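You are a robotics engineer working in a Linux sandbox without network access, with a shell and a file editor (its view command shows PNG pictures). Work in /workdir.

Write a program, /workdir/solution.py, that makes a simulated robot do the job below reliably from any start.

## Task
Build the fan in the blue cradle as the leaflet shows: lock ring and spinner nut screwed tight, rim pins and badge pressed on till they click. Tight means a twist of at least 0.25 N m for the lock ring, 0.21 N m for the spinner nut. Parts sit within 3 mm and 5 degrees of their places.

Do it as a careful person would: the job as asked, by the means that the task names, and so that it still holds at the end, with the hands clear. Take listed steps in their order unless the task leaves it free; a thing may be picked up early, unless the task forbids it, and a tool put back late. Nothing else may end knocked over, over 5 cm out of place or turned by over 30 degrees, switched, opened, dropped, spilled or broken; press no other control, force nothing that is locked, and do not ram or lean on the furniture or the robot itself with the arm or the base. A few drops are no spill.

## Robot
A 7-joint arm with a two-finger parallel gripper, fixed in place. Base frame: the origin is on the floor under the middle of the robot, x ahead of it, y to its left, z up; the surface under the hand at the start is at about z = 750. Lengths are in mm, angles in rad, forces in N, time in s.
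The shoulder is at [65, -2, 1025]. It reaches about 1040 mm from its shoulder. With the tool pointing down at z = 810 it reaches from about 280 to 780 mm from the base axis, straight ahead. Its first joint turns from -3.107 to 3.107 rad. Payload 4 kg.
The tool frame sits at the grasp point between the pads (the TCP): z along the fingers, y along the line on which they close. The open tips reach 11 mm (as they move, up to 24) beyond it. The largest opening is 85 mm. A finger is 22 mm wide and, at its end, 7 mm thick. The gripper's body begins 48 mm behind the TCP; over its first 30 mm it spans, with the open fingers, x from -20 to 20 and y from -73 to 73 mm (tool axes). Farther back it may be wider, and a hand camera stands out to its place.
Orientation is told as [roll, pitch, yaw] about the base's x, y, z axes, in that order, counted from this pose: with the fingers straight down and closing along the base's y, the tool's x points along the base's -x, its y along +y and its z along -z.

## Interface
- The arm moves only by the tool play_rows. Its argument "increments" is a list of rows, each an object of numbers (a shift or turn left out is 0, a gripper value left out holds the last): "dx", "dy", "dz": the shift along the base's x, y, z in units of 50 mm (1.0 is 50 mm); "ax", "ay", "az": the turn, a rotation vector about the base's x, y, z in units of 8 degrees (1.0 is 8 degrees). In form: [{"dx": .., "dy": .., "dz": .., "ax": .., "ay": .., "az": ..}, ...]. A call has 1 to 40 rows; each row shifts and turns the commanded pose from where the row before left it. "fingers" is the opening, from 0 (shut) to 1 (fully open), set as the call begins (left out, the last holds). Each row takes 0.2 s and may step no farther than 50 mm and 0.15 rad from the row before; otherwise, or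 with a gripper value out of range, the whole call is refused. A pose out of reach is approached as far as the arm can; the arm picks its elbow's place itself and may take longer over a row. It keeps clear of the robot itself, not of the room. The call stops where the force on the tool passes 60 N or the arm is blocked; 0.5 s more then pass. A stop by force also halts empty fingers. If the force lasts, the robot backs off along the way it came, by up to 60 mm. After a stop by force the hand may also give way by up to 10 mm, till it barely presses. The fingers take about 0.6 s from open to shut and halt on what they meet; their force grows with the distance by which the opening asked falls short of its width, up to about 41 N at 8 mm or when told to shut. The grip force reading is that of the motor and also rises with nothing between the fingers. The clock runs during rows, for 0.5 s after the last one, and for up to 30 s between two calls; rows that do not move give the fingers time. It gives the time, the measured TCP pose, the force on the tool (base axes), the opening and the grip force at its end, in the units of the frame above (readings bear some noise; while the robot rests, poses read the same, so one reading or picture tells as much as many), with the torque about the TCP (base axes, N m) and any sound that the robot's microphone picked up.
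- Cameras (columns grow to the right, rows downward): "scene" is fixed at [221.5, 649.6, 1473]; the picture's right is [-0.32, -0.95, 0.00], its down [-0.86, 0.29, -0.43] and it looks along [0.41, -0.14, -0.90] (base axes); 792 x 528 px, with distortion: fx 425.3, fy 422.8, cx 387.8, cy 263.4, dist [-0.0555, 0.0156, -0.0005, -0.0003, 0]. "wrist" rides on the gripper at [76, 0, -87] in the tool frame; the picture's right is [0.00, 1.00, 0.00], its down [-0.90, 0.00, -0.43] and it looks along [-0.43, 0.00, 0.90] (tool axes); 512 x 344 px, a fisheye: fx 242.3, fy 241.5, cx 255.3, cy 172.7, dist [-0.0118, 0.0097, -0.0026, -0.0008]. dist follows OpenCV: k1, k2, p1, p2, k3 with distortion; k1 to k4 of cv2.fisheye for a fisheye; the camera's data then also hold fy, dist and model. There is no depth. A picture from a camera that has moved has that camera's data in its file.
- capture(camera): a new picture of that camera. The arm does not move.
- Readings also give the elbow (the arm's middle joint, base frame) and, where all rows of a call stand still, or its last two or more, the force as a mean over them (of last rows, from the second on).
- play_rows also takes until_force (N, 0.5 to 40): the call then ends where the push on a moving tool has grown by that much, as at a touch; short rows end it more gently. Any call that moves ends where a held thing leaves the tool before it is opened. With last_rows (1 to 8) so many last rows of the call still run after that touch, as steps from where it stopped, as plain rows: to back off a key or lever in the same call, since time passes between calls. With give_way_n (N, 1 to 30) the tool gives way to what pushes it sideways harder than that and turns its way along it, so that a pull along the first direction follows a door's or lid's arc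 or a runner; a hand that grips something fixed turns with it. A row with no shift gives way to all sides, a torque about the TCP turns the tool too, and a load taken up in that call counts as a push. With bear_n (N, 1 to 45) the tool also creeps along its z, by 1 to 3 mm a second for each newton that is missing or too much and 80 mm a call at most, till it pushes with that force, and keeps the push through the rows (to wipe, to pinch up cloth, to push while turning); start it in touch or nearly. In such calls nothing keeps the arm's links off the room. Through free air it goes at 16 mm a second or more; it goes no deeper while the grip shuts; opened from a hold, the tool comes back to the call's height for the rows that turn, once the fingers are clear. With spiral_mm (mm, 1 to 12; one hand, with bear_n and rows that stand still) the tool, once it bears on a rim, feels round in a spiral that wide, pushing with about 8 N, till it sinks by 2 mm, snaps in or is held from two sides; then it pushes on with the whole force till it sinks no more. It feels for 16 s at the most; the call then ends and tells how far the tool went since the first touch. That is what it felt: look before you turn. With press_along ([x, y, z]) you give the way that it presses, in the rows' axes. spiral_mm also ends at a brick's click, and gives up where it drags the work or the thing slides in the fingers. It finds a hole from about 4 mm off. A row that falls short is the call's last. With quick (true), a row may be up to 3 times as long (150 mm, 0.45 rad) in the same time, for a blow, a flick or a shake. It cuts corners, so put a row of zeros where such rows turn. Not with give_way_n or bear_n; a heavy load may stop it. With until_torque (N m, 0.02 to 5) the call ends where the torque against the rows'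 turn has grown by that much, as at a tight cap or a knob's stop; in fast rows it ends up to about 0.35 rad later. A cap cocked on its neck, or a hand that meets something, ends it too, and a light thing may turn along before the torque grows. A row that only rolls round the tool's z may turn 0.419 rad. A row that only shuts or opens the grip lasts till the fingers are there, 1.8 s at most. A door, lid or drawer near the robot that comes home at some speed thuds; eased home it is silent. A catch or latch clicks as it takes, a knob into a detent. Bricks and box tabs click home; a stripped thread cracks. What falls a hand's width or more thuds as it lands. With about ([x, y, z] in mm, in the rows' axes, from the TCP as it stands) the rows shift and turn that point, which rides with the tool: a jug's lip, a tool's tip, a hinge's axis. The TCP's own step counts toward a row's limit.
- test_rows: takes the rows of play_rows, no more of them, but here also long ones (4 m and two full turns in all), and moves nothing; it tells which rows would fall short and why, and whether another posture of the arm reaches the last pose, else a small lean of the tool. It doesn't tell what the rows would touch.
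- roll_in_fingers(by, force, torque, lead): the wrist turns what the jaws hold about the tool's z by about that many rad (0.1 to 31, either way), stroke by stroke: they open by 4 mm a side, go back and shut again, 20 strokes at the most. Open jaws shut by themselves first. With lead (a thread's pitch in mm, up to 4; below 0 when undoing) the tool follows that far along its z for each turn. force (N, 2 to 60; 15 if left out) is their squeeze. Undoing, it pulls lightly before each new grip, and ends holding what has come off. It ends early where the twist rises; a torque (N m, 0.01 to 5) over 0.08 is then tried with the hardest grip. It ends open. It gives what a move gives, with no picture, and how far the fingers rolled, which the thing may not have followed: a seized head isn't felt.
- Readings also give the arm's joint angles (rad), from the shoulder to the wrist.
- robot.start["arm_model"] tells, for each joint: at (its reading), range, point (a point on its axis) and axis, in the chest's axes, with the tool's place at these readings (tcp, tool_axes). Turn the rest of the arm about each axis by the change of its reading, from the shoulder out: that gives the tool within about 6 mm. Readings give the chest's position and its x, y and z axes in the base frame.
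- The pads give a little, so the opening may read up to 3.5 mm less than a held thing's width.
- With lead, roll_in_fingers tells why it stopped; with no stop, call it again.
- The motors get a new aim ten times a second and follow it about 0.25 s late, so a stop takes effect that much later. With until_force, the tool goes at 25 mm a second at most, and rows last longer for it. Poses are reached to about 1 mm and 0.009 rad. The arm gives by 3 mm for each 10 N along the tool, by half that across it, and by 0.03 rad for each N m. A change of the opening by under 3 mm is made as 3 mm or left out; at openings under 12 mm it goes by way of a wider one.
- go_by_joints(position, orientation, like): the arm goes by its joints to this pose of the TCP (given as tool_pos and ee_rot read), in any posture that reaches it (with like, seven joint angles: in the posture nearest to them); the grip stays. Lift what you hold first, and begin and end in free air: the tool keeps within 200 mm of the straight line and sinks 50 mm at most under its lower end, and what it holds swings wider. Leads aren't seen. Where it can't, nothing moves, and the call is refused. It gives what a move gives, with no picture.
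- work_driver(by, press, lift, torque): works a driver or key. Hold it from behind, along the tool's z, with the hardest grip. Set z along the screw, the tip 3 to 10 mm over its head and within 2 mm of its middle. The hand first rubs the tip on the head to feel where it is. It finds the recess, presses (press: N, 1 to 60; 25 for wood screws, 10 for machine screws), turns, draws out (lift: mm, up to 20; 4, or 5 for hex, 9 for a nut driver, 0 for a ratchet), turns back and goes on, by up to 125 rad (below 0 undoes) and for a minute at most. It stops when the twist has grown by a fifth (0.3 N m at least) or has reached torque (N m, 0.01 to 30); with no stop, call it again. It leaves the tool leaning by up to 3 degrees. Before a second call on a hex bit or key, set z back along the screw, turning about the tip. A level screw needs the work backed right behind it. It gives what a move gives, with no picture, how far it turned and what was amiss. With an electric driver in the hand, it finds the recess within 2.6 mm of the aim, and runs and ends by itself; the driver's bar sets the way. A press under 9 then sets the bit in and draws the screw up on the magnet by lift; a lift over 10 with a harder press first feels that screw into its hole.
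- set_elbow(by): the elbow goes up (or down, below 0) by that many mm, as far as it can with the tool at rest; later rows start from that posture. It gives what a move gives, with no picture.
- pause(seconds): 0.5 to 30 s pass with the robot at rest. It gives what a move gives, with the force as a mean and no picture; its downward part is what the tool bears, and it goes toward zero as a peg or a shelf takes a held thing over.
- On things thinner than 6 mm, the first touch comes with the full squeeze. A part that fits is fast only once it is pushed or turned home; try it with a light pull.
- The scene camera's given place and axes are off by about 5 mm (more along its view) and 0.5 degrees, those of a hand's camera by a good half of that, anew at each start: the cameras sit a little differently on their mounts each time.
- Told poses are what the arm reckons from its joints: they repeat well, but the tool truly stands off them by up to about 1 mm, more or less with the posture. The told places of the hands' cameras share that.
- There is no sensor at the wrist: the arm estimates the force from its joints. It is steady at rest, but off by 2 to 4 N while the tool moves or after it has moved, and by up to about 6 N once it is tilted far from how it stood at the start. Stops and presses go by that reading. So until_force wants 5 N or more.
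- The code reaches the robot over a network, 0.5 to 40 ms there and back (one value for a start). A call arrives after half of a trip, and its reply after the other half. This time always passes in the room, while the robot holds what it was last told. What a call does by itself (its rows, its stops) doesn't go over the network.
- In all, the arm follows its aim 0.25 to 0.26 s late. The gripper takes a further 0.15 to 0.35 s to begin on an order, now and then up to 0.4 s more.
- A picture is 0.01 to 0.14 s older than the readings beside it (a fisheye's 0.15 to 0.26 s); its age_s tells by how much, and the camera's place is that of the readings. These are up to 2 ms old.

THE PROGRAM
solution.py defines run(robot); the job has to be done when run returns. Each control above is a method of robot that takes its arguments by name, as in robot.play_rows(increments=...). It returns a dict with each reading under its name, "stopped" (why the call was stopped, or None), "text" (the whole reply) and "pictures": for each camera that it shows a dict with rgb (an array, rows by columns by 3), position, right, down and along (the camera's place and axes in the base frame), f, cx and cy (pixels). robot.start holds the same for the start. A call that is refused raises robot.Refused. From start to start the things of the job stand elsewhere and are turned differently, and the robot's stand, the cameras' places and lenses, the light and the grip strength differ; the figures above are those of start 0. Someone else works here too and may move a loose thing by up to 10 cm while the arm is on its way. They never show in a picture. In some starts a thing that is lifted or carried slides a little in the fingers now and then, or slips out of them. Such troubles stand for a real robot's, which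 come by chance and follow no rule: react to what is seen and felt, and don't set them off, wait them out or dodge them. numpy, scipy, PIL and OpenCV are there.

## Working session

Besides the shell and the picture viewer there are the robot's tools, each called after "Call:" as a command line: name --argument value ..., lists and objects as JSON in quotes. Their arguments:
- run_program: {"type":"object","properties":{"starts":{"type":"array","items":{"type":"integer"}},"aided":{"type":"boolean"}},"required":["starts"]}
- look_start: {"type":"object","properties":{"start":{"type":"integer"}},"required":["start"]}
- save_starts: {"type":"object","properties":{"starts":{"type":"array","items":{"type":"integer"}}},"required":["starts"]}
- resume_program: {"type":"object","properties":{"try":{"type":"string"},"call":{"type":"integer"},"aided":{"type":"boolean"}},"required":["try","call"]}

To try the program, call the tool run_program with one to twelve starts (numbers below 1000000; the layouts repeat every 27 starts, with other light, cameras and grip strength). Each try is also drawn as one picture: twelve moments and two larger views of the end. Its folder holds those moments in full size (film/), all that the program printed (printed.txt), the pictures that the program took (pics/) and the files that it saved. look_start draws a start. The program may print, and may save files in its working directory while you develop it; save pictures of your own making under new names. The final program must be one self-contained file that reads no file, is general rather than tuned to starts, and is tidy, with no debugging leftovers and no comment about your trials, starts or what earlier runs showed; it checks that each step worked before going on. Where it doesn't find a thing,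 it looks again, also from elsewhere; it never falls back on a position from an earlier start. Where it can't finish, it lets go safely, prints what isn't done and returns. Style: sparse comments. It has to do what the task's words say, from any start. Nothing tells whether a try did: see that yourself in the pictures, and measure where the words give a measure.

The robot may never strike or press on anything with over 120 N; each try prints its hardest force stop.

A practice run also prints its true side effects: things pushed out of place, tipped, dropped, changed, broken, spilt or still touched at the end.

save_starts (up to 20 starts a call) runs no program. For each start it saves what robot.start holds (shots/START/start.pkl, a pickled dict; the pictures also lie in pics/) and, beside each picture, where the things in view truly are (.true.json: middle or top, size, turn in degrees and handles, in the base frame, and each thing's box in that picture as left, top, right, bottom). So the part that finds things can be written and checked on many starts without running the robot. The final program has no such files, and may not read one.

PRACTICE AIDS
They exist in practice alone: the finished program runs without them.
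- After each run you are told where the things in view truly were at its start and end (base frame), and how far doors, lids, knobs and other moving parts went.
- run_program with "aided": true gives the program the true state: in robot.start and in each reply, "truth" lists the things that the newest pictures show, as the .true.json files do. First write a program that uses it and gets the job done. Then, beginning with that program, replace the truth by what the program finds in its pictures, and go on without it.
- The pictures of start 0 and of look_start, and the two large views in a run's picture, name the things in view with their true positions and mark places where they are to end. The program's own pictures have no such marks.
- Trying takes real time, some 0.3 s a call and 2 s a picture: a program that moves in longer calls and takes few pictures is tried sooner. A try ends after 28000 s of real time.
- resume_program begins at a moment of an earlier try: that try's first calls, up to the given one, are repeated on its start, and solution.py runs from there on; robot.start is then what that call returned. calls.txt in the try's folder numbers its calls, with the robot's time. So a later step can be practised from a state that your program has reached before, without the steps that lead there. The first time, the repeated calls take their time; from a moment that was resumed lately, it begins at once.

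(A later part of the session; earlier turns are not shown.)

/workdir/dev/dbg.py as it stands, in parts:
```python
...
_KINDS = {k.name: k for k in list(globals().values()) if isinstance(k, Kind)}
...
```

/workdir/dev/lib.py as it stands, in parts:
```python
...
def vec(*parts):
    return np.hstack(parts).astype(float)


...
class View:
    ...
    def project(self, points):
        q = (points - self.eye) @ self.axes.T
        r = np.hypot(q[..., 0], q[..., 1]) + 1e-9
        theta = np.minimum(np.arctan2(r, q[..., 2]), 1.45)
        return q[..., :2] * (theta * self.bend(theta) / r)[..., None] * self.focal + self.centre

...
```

View /workdir/runs/065_start90/s02_fit_motor.jpg

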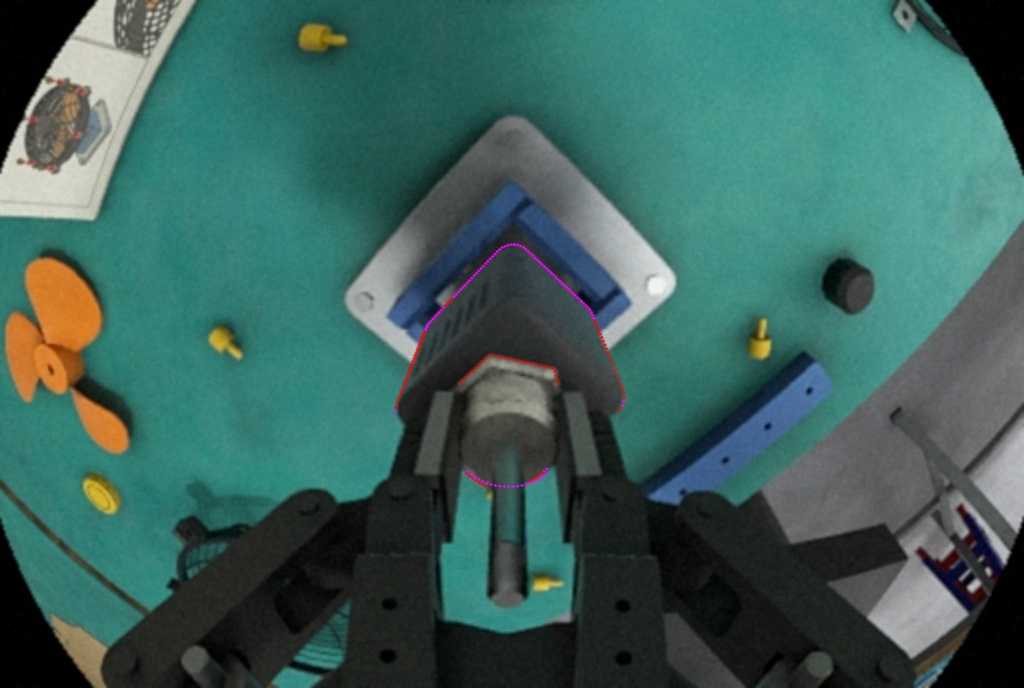

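```bash
cd /workdir && for d in runs/056_start53 runs/062_start73; do echo == $d; grep -E "motor|play27 \{'until_force': 8\}" $d/log.txt | sed -E 's/ m\[[^]]*\]//; s/ q\[[^]]*\]//' | cut -c1-150 | head -32; done; for d in runs/056* runs/062*; do grep -m1 "play27 {'until_force': 8}" $d/log.txt | sed -E 's/.* f(\[[^]]*\]).* g[0-9.]+ ?(stopped in row [0-9]+)?.*/\1 \2/' | tr '\n' ' '; done
```

```text
== runs/056_start53
search(motor 1) -> (motor@[ 123.8 -372.3    0. ]y-249t0) [1.9s]
>> STEP fit_motor t 469.3
plan(motor@[ 123.8 -372.3    0. ]y-249t0 (([ 0.  0. 10.]) ([ 0.  0. 10.]))) -> (grip(side 75 lean 0 cost 0.0) ([ 0.  0. 10.])) [0.0s]
  seen motor@[ 122.9 -372.9    0. ]y-249t0 q0.69 moved [-0.86 -0.68]
plan(motor@[ 122.9 -372.9    0. ]y-249t0 (([ 0.  0. 10.]) ([ 0.  0. 10.]))) -> (grip(side 75 lean 0 cost 0.0) ([ 0.  0. 10.])) [0.0s]
  fit motor at [ 1.1 -0.2 53.7] d[ 1.17 -0.26  0.12] r[-0.06 -0.45  0.31] q0.58 -> s36
   check_hold motor -> True changed 0.8 
   HOLD motor truth-believed (tool) [-0.2  0.2  0.7] tilt 0 vs 0 
  #297 play27 {'until_force': 8} t489.4 p[420.2, 340.1, 872.1] f[-1.0, -0.9, -1.5] w26.9 g46.9 stopped in row 9: the force on the tool changed by as m
  #300 play27 {'until_force': 8} t492.9 p[421.7, 341.1, 872.4] f[-1.8, 0.5, -1.8] w26.9 g46.7 stopped in row 8: the force on the tool changed by as mu
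  #303 play27 {'until_force': 8} t496.6 p[420.7, 341.5, 872.4] f[0.0, -0.2, -0.6] w26.9 g46.9 stopped in row 8: the force on the tool changed by as mu
  #306 play27 {'until_force': 8} t500.7 p[420.8, 340.4, 872.0] f[1.2, 1.3, 0.7] w26.9 g46.5 stopped in row 10: the force on the tool changed by as muc
  #309 play27 {'until_force': 8} t504.8 p[420.5, 339.8, 871.9] f[1.2, 0.2, -1.4] w26.9 g47.7 stopped in row 11: the force on the tool changed by as mu
  #312 play27 {'until_force': 8} t508.7 p[421.9, 340.9, 872.2] f[-2.3, -0.5, -1.3] w26.9 g46.3 stopped in row 10: the force on the tool changed by as 
  #315 play27 {'until_force': 8} t512.7 p[422.5, 341.6, 872.3] f[-0.6, -0.5, -2.4] w26.9 g46.9 stopped in row 10: the force on the tool changed by as 
  #318 play27 {'until_force': 8} t516.5 p[422.1, 341.5, 872.0] f[1.5, 0.4, 0.5] w26.9 g46.9 stopped in row 9: the force on the tool changed by as much
  #321 play27 {'until_force': 8} t519.7 p[418.9, 341.9, 875.0] f[-0.2, 0.5, -0.2] w26.9 g46.6 stopped in row 6: the force on the tool changed by as mu
  #324 play27 {'until_force': 8} t523.1 p[418.7, 340.6, 874.8] f[-1.0, 0.1, -0.3] w26.9 g47.1 stopped in row 7: the force on the tool changed by as mu
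  #327 play27 {'until_force': 8} t526.4 p[418.7, 339.3, 875.1] f[-0.6, -0.9, -1.0] w26.9 g46.5 stopped in row 7: the force on the tool changed by as m
  #330 play27 {'until_force': 8} t529.9 p[421.1, 338.2, 873.8] f[-1.0, -0.5, 1.0] w26.9 g46.8 stopped in row 8: the force on the tool changed by as mu
  #333 play27 {'until_force': 8} t533.6 p[422.4, 339.2, 873.1] f[1.2, 0.7, -0.6] w26.9 g46.4 stopped in row 9: the force on the tool changed by as muc
fit_motor() TROUBLE the motor did not go into the cradle
search(motor 1 motor@[ 122.6 -373.     0. ]y-248t0) -> (motor@[ 122.1 -375.6    0. ]y-243t0) [0.2s]
seek(motor@[ 122.6 -373.     0. ]y-248t0) -> None [0.3s]
>> STEP fit_motor t 560.7
plan(motor@[ 122.1 -375.6    0. ]y-243t0 (([ 0.  0. 10.]) ([ 0.  0. 10.]))) -> (grip(side 15 lean 0 cost 0.0) ([ 0.  0. 10.])) [0.0s]
  seen motor@[ 122.  -376.2    0. ]y-243t0 q0.78 moved [-0.04 -0.59]
plan(motor@[ 122.  -376.2    0. ]y-243t0 (([ 0.  0. 10.]) ([ 0.  0. 10.]))) -> (grip(side 15 lean 0 cost 0.0) ([ 0.  0. 10.])) [0.0s]
fit_motor() TROUBLE stopped on the way (stopped in row 7: the held thing left the tool; the commanded pose is now the measured one)
search(motor 1 motor@[  96.5 -165.6   54.4]y-257t0) -> () [0.4s]
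search(motor 1 motor@[  96.5 -165.6   54.4]y-257t0) -> () [0.6s]
search(motor 1 motor@[  96.5 -165.6   54.4]y-257t0) -> () [1.0s]
== runs/062_start73
search(motor 1) -> (motor@[  91.8 -379.6    0. ]y-258t0) [1.7s]
>> STEP fit_motor t 419.0
plan(motor@[  91.8 -379.6    0. ]y-258t0 (([ 0.  0. 10.]) ([ 0.  0. 10.]))) -> (grip(side 120 lean 0 cost 0.0) ([ 0.  0. 10.])) [0.0s]
  seen motor@[  90.8 -380.1    0. ]y-258t0 q0.86 moved [-0.26 -1.03]
plan(motor@[  90.8 -380.1    0. ]y-258t0 (([ 0.  0. 10.]) ([ 0.  0. 10.]))) -> (grip(side 120 lean 0 cost 0.0) ([ 0.  0. 10.])) [0.0s]
  fit motor at [ 0.3  0.5 56.3] d[0.51 0.05 2.26] r[-0.02 -0.25  5.08] q0.49 -> s32
   check_hold motor -> True changed 2.3 ADOPTED
   HOLD motor truth-believed (tool) [-0.6 -0.1  2.3] tilt 0 vs 0 
  #277 play27 {'until_force': 8} t440.0 p[269.7, 466.5, 871.6] f[0.8, 1.0, -2.4] w26.8 g38.9 stopped in row 8: the force on the tool changed by as muc
  #280 play27 {'until_force': 8} t443.5 p[270.9, 466.5, 871.5] f[-0.1, 0.5, -2.8] w26.4 g38.8 stopped in row 8: the force on the tool changed by as mu
  #283 play27 {'until_force': 8} t447.4 p[270.6, 467.0, 871.2] f[-0.7, -0.1, -2.5] w26.4 g38.6 stopped in row 9: the force on the tool changed by as m
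  #286 play27 {'until_force': 8} t451.2 p[270.4, 466.7, 871.4] f[0.9, -0.9, -3.5] w26.4 g38.5 stopped in row 9: the force on the tool changed by as mu
  #289 play27 {'until_force': 8} t454.8 p[269.6, 466.5, 871.9] f[1.6, 0.9, -2.6] w26.4 g38.9 stopped in row 8: the force on the tool changed by as muc
  #292 play27 {'until_force': 8} t458.5 p[271.6, 466.7, 871.2] f[-0.2, 1.1, -1.5] w26.4 g38.7 stopped in row 9: the force on the tool changed by as mu
  #295 play27 {'until_force': 8} t462.1 p[270.8, 467.0, 871.4] f[-1.1, 0.2, -2.7] w26.4 g38.9 stopped in row 8: the force on the tool changed by as mu
  #298 play27 {'until_force': 8} t465.6 p[271.2, 468.7, 871.6] f[0.4, -1.5, -3.3] w26.4 g38.7 stopped in row 8: the force on the tool changed by as mu
  #301 play27 {'until_force': 8} t469.1 p[268.9, 469.0, 873.2] f[1.8, -1.2, -1.4] w26.4 g38.3 stopped in row 8: the force on the tool changed by as mu
  #304 play27 {'until_force': 8} t472.5 p[268.1, 466.8, 873.0] f[1.8, 0.0, -1.0] w26.4 g38.2 stopped in row 7: the force on the tool changed by as muc
  #307 play27 {'until_force': 8} t475.8 p[268.2, 465.1, 874.3] f[1.5, 0.1, -1.8] w26.4 g38.6 stopped in row 6: the force on the tool changed by as muc
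  #310 play27 {'until_force': 8} t479.4 p[270.3, 465.0, 870.7] f[2.8, 1.8, -4.8] w26.4 g38.5 stopped in row 8: the force on the tool changed by as muc
  #313 play27 {'until_force': 8} t486.9 p[270.7, 465.0, 849.1] f[1.4, 2.8, -1.7] w26.4 g38.7 stopped in row 27: the force on the tool changed by as mu
fit_motor() TROUBLE the motor did not go into the cradle
search(motor 1 motor@[  90.7 -380.9    0. ]y-258t0) -> (motor@[  92.8 -378.2    0. ]y-259t0) [0.2s]
seek(motor@[  90.7 -380.9    0. ]y-258t0) -> None [0.3s]
>> STEP fit_motor t 515.7
plan(motor@[  92.8 -378.2    0. ]y-259t0 (([ 0.  0. 10.]) ([ 0.  0. 10.]))) -> (grip(side 45 lean 0 cost 0.0) ([ 0.  0. 10.])) [0.0s]
  seen motor@[  92.9 -378.2    0. ]y-260t0 q0.75 moved [0.14 0.05]
plan(motor@[  92.9 -378.2    0. ]y-260t0 (([ 0.  0. 10.]) ([ 0.  0. 10.]))) -> (grip(side 45 lean 0 cost 0.0) ([ 0.  0. 10.])) [0.0s]
  fit motor at [-0.6  0.  52.9] d[-0.11  0.41 -1.16] r[ 0.19 -0.02 -0.17] q0.65 -> s34
   check_hold motor -> True changed 1.0 
   HOLD motor truth-believed (tool) [0.1 0.3 0.5] tilt 0 vs 0 
  #343 play27 {'until_force': 8} t536.9 p[269.0, 467.8, 848.0] f[0.5, 0.4, -1.0] w27.2 g38.7 stopped in row 27: the force on the tool changed by as mu
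[1.9, 1.1, 1.8]  [-0.5, -1.3, -3.3] stopped in row 27 [-0.2, -0.6, 0.6]  [-0.9, -1.2, -2.5] stopped in row 27 [-0.8, -1.6, 4.1]  [-1.0, -0.9, -1.5] stopped in row 9 [0.2, -0.2, -0.7] stopped in row 27 [-1.2, -0.4, 0.4]  [2.8, -1.8, 3.1]  [0.2, -1.1, 2.7]  [0.0, -0.9, -1.8] stopped in row 27 [0.4, 0.8, 3.5]  [1.3, 0.2, -0.7] stopped in row 27 [-2.0, 1.1, 1.5]  [-0.9, 0.5, -4.2] stopped in row 27 [0.0, 0.6, -1.1] stopped in row 27 [0.3, -0.5, 6.3]  [1.8, 2.5, 2.2]  [0.8, 1.0, -2.4] stopped in row 8 [0.2, -1.7, 2.4]  [0.1, -2.9, 2.3]  [-0.3, -1.4, -4.6] stopped in row 27 [-1.5, 1.1, -2.1] stopped in row 27 
```

```bash
cd /workdir && cat runs/063*/log.txt runs/064*/log.txt runs/065*/log.txt | grep -E "DROP|LANDED" | sed -E 's/ +/ /g; s/\[ /[/g; s/\. / /g; s/ \]/]/g' | tr '\n' '|' | sed 's/| DROP/\n/g' | grep -v "^ *\(DROP \)\?rim pin" | sort -u | cut -c1-130 | head -70; grep -E "^search\(badge|tumbles|seen badge" runs/065_start86/log.txt | cut -c1-170 | sed -n 1,16p
```

```text
 badge@[69.8 329.9 212.2]y-0t0 4 14| LANDED centre badge [69.9 329.6 218] 17.0 tilt 0
 badge@[70.7 329.6 20.3]y0t0 4 4| LANDED centre badge [69.9 329.6 5] 17.0 tilt 0
 impeller@[-0.6 -0.4 151]y-150t0 9 9| LANDED small impeller [7.7 1.7 111] 92.0 tilt 0
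 impeller@[-24.7 5.5 152.2]y-270t0 12 13| LANDED small impeller [8.4 1 111] 92.0 tilt 0
 impeller@[0.1 -0.1 152.1]y-30t0 14 14| LANDED small impeller [-4.8 5.7 111] -149.0 tilt 0
 impeller@[120.5 229.7 19.9]y73t0 4 4| LANDED small impeller [115.9 222.9 11] -43.0 tilt 0
 impeller@[43 54.6 152.7]y43t0 8 10| LANDED small impeller [12.1 24.1 132] -87.0 tilt 15
 impeller@[69.6 255.4 19.5]y43t0 6 6| LANDED small impeller [62 251.7 11] -72.0 tilt 0
 lock ring@[-105.1 -169.9 20.6]y0t0 3 3| LANDED lock ring [-105.8 -169.4 7] -46.0 tilt 0
 lock ring@[-32.4 -71.6 151.6]y38t0 8 11| LANDED lock ring [-16.7 -36.4 82] 5.0 tilt 3
 lock ring@[145.4 129.2 19]y-0t0 5 5| LANDED lock ring [145.7 129.6 7] -55.0 tilt 0
 lock ring@[163.7 -184 151.6]y7t0 4 27| LANDED lock ring [156.2 -168.4 7] -27.0 tilt 0
 lock ring@[69.7 -195 19.5]y0t0 3 3| LANDED lock ring [70.3 -195.9 7] -44.0 tilt 0
 lock ring@[90.7 70.8 152.2]y-12t0 5 8| LANDED lock ring [33.3 24.1 83] -80.0 tilt 3
 motor@[-0.1 -0.7 53.5]y-225t0 12 12| LANDED fan motor [-0.6 0.1 73] 135.0 tilt 0
 motor@[-0.4 -0.6 52.5]y-45t0 17 17| LANDED fan motor [-0.8 0.3 73] -45.0 tilt 0
 motor@[-0.6 -1.8 54.1]y-225t0 5 5| LANDED fan motor [0.5 -0.6 73] 135.0 tilt 0
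 motor@[-121.8 -384.6 97.9]y-204t0 4 16| LANDED fan motor [-93.2 -325.7 107] 159.0 tilt 4
 motor@[-4.2 -36.5 54]y-228t0 4 5| LANDED fan motor [-0 -26.1 64] -45.0 tilt 62
 motor@[-65.8 306.1 91.7]y-45t2 8 15| LANDED fan motor [-96.5 322.3 69] 133.0 tilt 3
 motor@[-9.5 -19 53.2]y-233t0 6 7| LANDED fan motor [0 -25.5 64] 135.0 tilt 62
 motor@[0 0.4 54.5]y-225t0 16 16| LANDED fan motor [-0.2 0.9 73] 135.0 tilt 0
 motor@[0.1 -0.3 54.3]y-225t0 14 14| LANDED fan motor [0.6 -0.6 73] -45.0 tilt 0
 motor@[0.3 -0.2 54.4]y-225t0 7 7| LANDED fan motor [0.6 0.6 73] 135.0 tilt 0
 motor@[0.3 -0.5 54.3]y-90t0 16 16| LANDED fan motor [-0.2 0.2 73] -90.0 tilt 0
 motor@[0.7 -0.4 54.4]y-270t0 11 11| LANDED fan motor [-0.1 -31.1 69] -90.0 tilt 55
 motor@[105.2 -73 53.6]y62t0 12 14
 motor@[119.8 130.2 20.3]y-45t0 7 7| LANDED fan motor [113.1 133.8 63] 135.0 tilt 0
 motor@[51.2 -0.1 53.7]y-261t0 7 12| LANDED fan motor [133 -18.8 25] -37.0 tilt 90
 motor@[59.6 -39.6 52.9]y-2t0 8 14| LANDED fan motor [136.3 0.5 25] 136.0 tilt 90
 motor@[71.9 -153.2 54.7]y-218t0 7 12| LANDED fan motor [157.8 -86.1 25] 173.0 tilt 90
 rear guard@[-2.8 26.5 155.2]y-43t3 10 10| LANDED dished rear guard [35.9 41.7 95] -153.0 tilt 54
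 rear guard@[-21 162.1 151.7]y48t0 4 9| LANDED dished rear guard [-9.6 113.5 45] -82.0 tilt 22
 rear guard@[-24.9 74.2 153.4]y15t0 5 7| LANDED dished rear guard [-37.7 69.9 67] 23.0 tilt 41
 rear guard@[-62.8 258.6 152.9]y7t0 4 11| LANDED dished rear guard [-30.8 192.7 22] -64.0 tilt 0
 rear guard@[-69 138.9 152.1]y61t0 9 19| LANDED dished rear guard [-63.9 147 22] 15.0 tilt 1
 rear guard@[-82.1 262.6 151.3]y23t0 4 19| LANDED dished rear guard [-62 235.2 22] -31.0 tilt 0
 rear guard@[0.4 -1.2 150.9]y-45t0 11 11| LANDED dished rear guard [-0.2 -21.3 101] -109.0 tilt 34
 shaft collar@[-0.9 0.2 151.3]y60t0 11 11| LANDED shaft collar [-0.1 1.5 95] 10.0 tilt 0
 shaft collar@[-30.6 -195 19.8]y-0t0 6 6| LANDED shaft collar [-30 -195.4 5] 92.0 tilt 0
 shaft collar@[0.1 -0.7 152]y-30t0 8 8| LANDED shaft collar [-0.4 -0.2 95] 67.0 tilt 0
 shaft collar@[0.2 0.8 151.8]y0t0 9 9| LANDED shaft collar [0.1 -0.6 95] -41.0 tilt 0
 shaft collar@[14.9 -35.2 152.3]y-24t0 7 8| LANDED shaft collar [-20.3 -36.6 83] -73.0 tilt 90
 shaft collar@[145.2 -145.4 19.7]y-0t0 3 3| LANDED shaft collar [144.8 -144.9 5] -137.0 tilt 0
 shaft collar@[22.6 -199 39.7]y-0t0 4 6| LANDED shaft collar [-6 -222.4 5] 87.0 tilt 0
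 shaft collar@[45.4 -194.5 19.6]y0t0 3 3| LANDED shaft collar [44.2 -194.2 5] -129.0 tilt 0
 shaft collar@[62.1 -150.7 151.3]y-0t0 4 8| LANDED shaft collar [18.2 -75.6 9] -75.0 tilt 90|
 shaft collar@[70.2 -194.9 19.2]y30t0 8 8| LANDED shaft collar [70.3 -194.5 5] -37.0 tilt 0
 shaft collar@[98.7 -237.3 151.5]y-3t0 4 11| LANDED shaft collar [92.8 -195 5] -75.0 tilt 0
 spinner nut@[-0 -0.9 151.4]y60t0 11 11| LANDED spinner nut [-0.1 -0.4 140] -70.0 tilt 0
 spinner nut@[-4.8 -195.2 19.3]y-0t0 4 4| LANDED spinner nut [-4.1 -193.7 11] 124.0 tilt 0
 spinner nut@[45.4 -195.3 20.3]y-0t0 3 3| LANDED spinner nut [45.5 -195.8 11] -136.0 tilt 0
 spinner nut@[95.1 -194.8 19.9]y0t0 5 5| LANDED spinner nut [95.5 -196.2 11] -121.0 tilt 0
search(badge 1) -> (badge@[148.6 426.6   0. ]y0t0) [0.6s]
tumbles (motor@[ 7.2 -3.3 14.3]y-45t9) [array([-1.3,  0.6, 76.6])]
tumbles (shaft collar@[-0.9 -0.4 92.2]y23t6) [array([-0.3, -0.4, 97.2])]
tumbles (impeller@[ 17.   23.3 119.9]y-208t14) [array([ 18.9,  25.2, 130.5])]
  seen badge@[148.5 426.6   0. ]y0t0 q0.99 moved [-0.14 -0.1 ]
search(badge 1 badge@[ 69.8 329.9  44.7]y0t0) -> (badge@[ 69.7 329.8   0. ]y0t0) [0.1s]
  seen badge@[ 69.6 329.7   0. ]y0t0 q1.00 moved [ 0.04 -0.14]
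search(badge 1 badge@[ 69.  207.2 236.7]y-10t0) -> (badge@[ 65.7 274.9   0. ]y0t0) [0.1s]
  seen badge@[ 64.9 274.2   0. ]y0t0 q0.44 moved [-0.1  -1.03]
search(badge 1 badge@[ 65.7 274.9   0. ]y0t0) -> (badge@[ 65.5 274.6   0. ]y0t0) [0.1s]
  seen badge@[ 65.3 274.3   0. ]y0t0 q0.45 moved [ 0.02 -0.42]
search(badge 1 badge@[ 65.5 274.6   0. ]y0t0) -> (badge@[ 65.2 274.8   0. ]y0t0) [0.1s]
  seen badge@[ 65.2 274.    0. ]y0t0 q0.44 moved [ 0.59 -0.6 ]
search(badge 1 badge@[ 65.2 274.8   0. ]y0t0) -> (badge@[ 65.6 274.7   0. ]y0t0) [0.1s]
  seen badge@[ 65.2 274.2   0. ]y0t0 q0.43 moved [ 0.   -0.61]
search(badge 1 badge@[ 65.6 274.7   0. ]y0t0) -> (badge@[ 65.3 274.7   0. ]y0t0) [0.1s]
```

```bash
cd /workdir && ls runs/065_start86/*badge* | head -5; ls runs/06[345]*/tumble*.pkl | wc -l; cat dev/t_hunt.py
```

```text
runs/065_start86/s132_badge.jpg
runs/065_start86/s133_badge.jpg
runs/065_start86/s134_badge.jpg
runs/065_start86/s135_badge.jpg
runs/065_start86/s136_badge.jpg
25
import sys,os,time; os.chdir('/tmp'); sys.path.insert(0,'/workdir/dev')
from cases import *
exec(open('/workdir/dev/lib.py').read()); exec(open('/workdir/dev/dbg.py').read()); exec(open('/workdir/dev/hunt.py').read())
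class Rb: start={}; Refused=Exception
CAM=np.array([[0,1,0],[-0.9009,0,-0.4339],[-0.4339,0,0.9009]])
def load(f,mount):
    j=json.load(open(f[:-3]+'json')); j['rgb']=cv2.imread(f)[...,::-1]
    A=np.array([j[k] for k in('right','down','along')]); R=A.T@CAM
    return View(j,mount,vec(j['position'])-R@LENS,R,85)
for folder in sorted(glob.glob('/workdir/runs/063*')):
  for _,ck,drop,lies,fs in pairs(folder):
    if len(fs)<5 or ' 63. ]' in lies or 'collar' in lies or '22. ]' in lies: continue
    job=restore(Rb,folder.split('/')[-1],ck); c=job.cradle; views=[load(f,job.mount) for f in fs]
    kind=_KINDS[re.search('DROP (.*)@',drop)[1]]; place=c.p+c.R@vec([float(x) for x in re.search(r'\[(.*)\]',drop)[1].split()])
    t=time.time(); others=[o for o in job.things if o.kind is not kind and o.loose]
    allowed=lambda P:(P[:,2]>BENCH+4)&(np.min([o.distance(P) for o in others],0)>0)
    F=sorted(hunt(views[:int(sys.argv[1])],kind,place,allowed),key=lambda f:-f[0]*f[1])
    print(folder[-7:],lies,'%.1fs'%(time.time()-t))
    shown=[]
    for s,q,th in F:
        m=th.p+th.R[:,2]*kind.height/2
        if all(norm(m-x)>5 for x in shown) and len(shown)<2: shown.append(m); print('     %.2f %.2f'%(s,q),((m-c.p)@c.R).round(1),'tilt %.0f'%(th.tilt/DEG),'n',sum(norm(o.p-th.p)<4 for _,_,o in F))
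```

View /workdir/runs/065_start86/s134_badge.jpg

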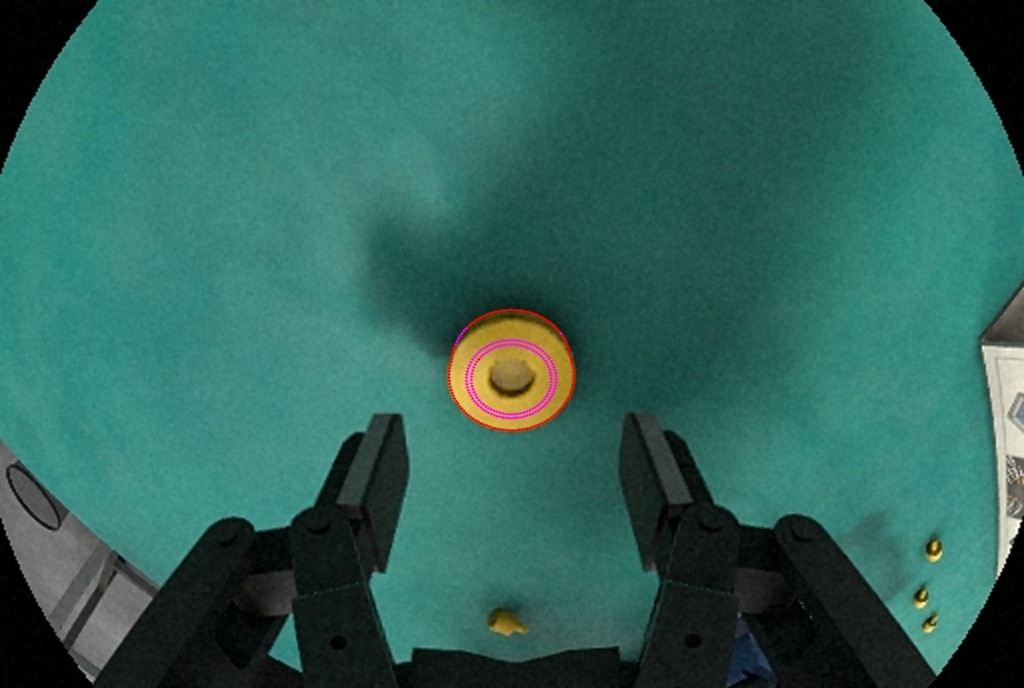

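```bash
cd /workdir && cat > dev/tum.py <<'E'
import sys,os,glob,pickle,time; os.chdir('/tmp')
exec(open('/workdir/dev/lib.py').read()); exec(open('/workdir/dev/dbg.py').read())
class Rb: start={}; Refused=Exception
def load(f):
    root,seen,raw,truth=pickle.load(open(f,'rb'))
    objs={i:object.__new__(globals()[c]) for i,(c,_) in seen.items()}
    def un(o):
        if isinstance(o,tuple) and o and isinstance(o[0],str):
            if o[0]=='@kind': return _KINDS[o[1]]
            if o[0]=='@obj': return objs[o[1]]
            return None
        if isinstance(o,list): return [un(v) for v in o]
        if isinstance(o,dict): return {k:un(v) for k,v in o.items()}
        return o
    for i,(c,d) in seen.items(): objs[i].__dict__.update(un(d))
    job,thing=un(root); views=[]
    for r in raw:
        v=object.__new__(View); v.__dict__.update(r); v.rgb=v.rgb.astype(np.float32); views.append(v)
    return job,thing,views,truth
def crops(views,c,half=30,s=4):
    out=[]
    for v in views:
        x,y=v.project(c); im=cv2.getRectSubPix(np.clip(v.rgb[...,::-1],0,255).astype(np.uint8),(2*half,2*half),(float(np.clip(x,0,511)),float(np.clip(y,0,343))))
        out.append(cv2.resize(im,None,fx=s,fy=s,interpolation=cv2.INTER_CUBIC))
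    return np.hstack(out)
E
cat > dev/t_crop.py <<'E'
exec(open('/workdir/dev/tum.py').read())
rows=[]
for f in sys.argv[1:]:
    job,thing,views,t=load('/workdir/runs/'+f+'.pkl'); rows.append(crops(views[:5],vec(t['centre'])))
cv2.imwrite('/tmp/c.png',np.vstack(rows))
E
python dev/t_crop.py 065_start83/tumble1 065_start90/tumble1 065_start86/tumble2; grep -E "^search\(spinner|seen spinner" runs/065_start89/log.txt | cut -c1-150
```

```text
search(spinner nut 1) -> (spinner nut@[125.  -61.2   0. ]y0t0) [0.4s]
  seen spinner nut@[124.6 -61.1   0. ]y0t0 q0.87 moved [-0.33 -0.18]
search(spinner nut 1 spinner nut@[  95.  -194.5   45.1]y0t0) -> (spinner nut@[  95.3 -195.8    0. ]y0t0) [0.1s]
  seen spinner nut@[  95.2 -195.6    0. ]y0t0 q0.92 moved [-0.23  0.05]
search(spinner nut 1 spinner nut@[  0.7  -0.4 176.9]y60t0) -> (spinner nut@[-145.8   67.     0. ]y0t0) [0.1s]
```

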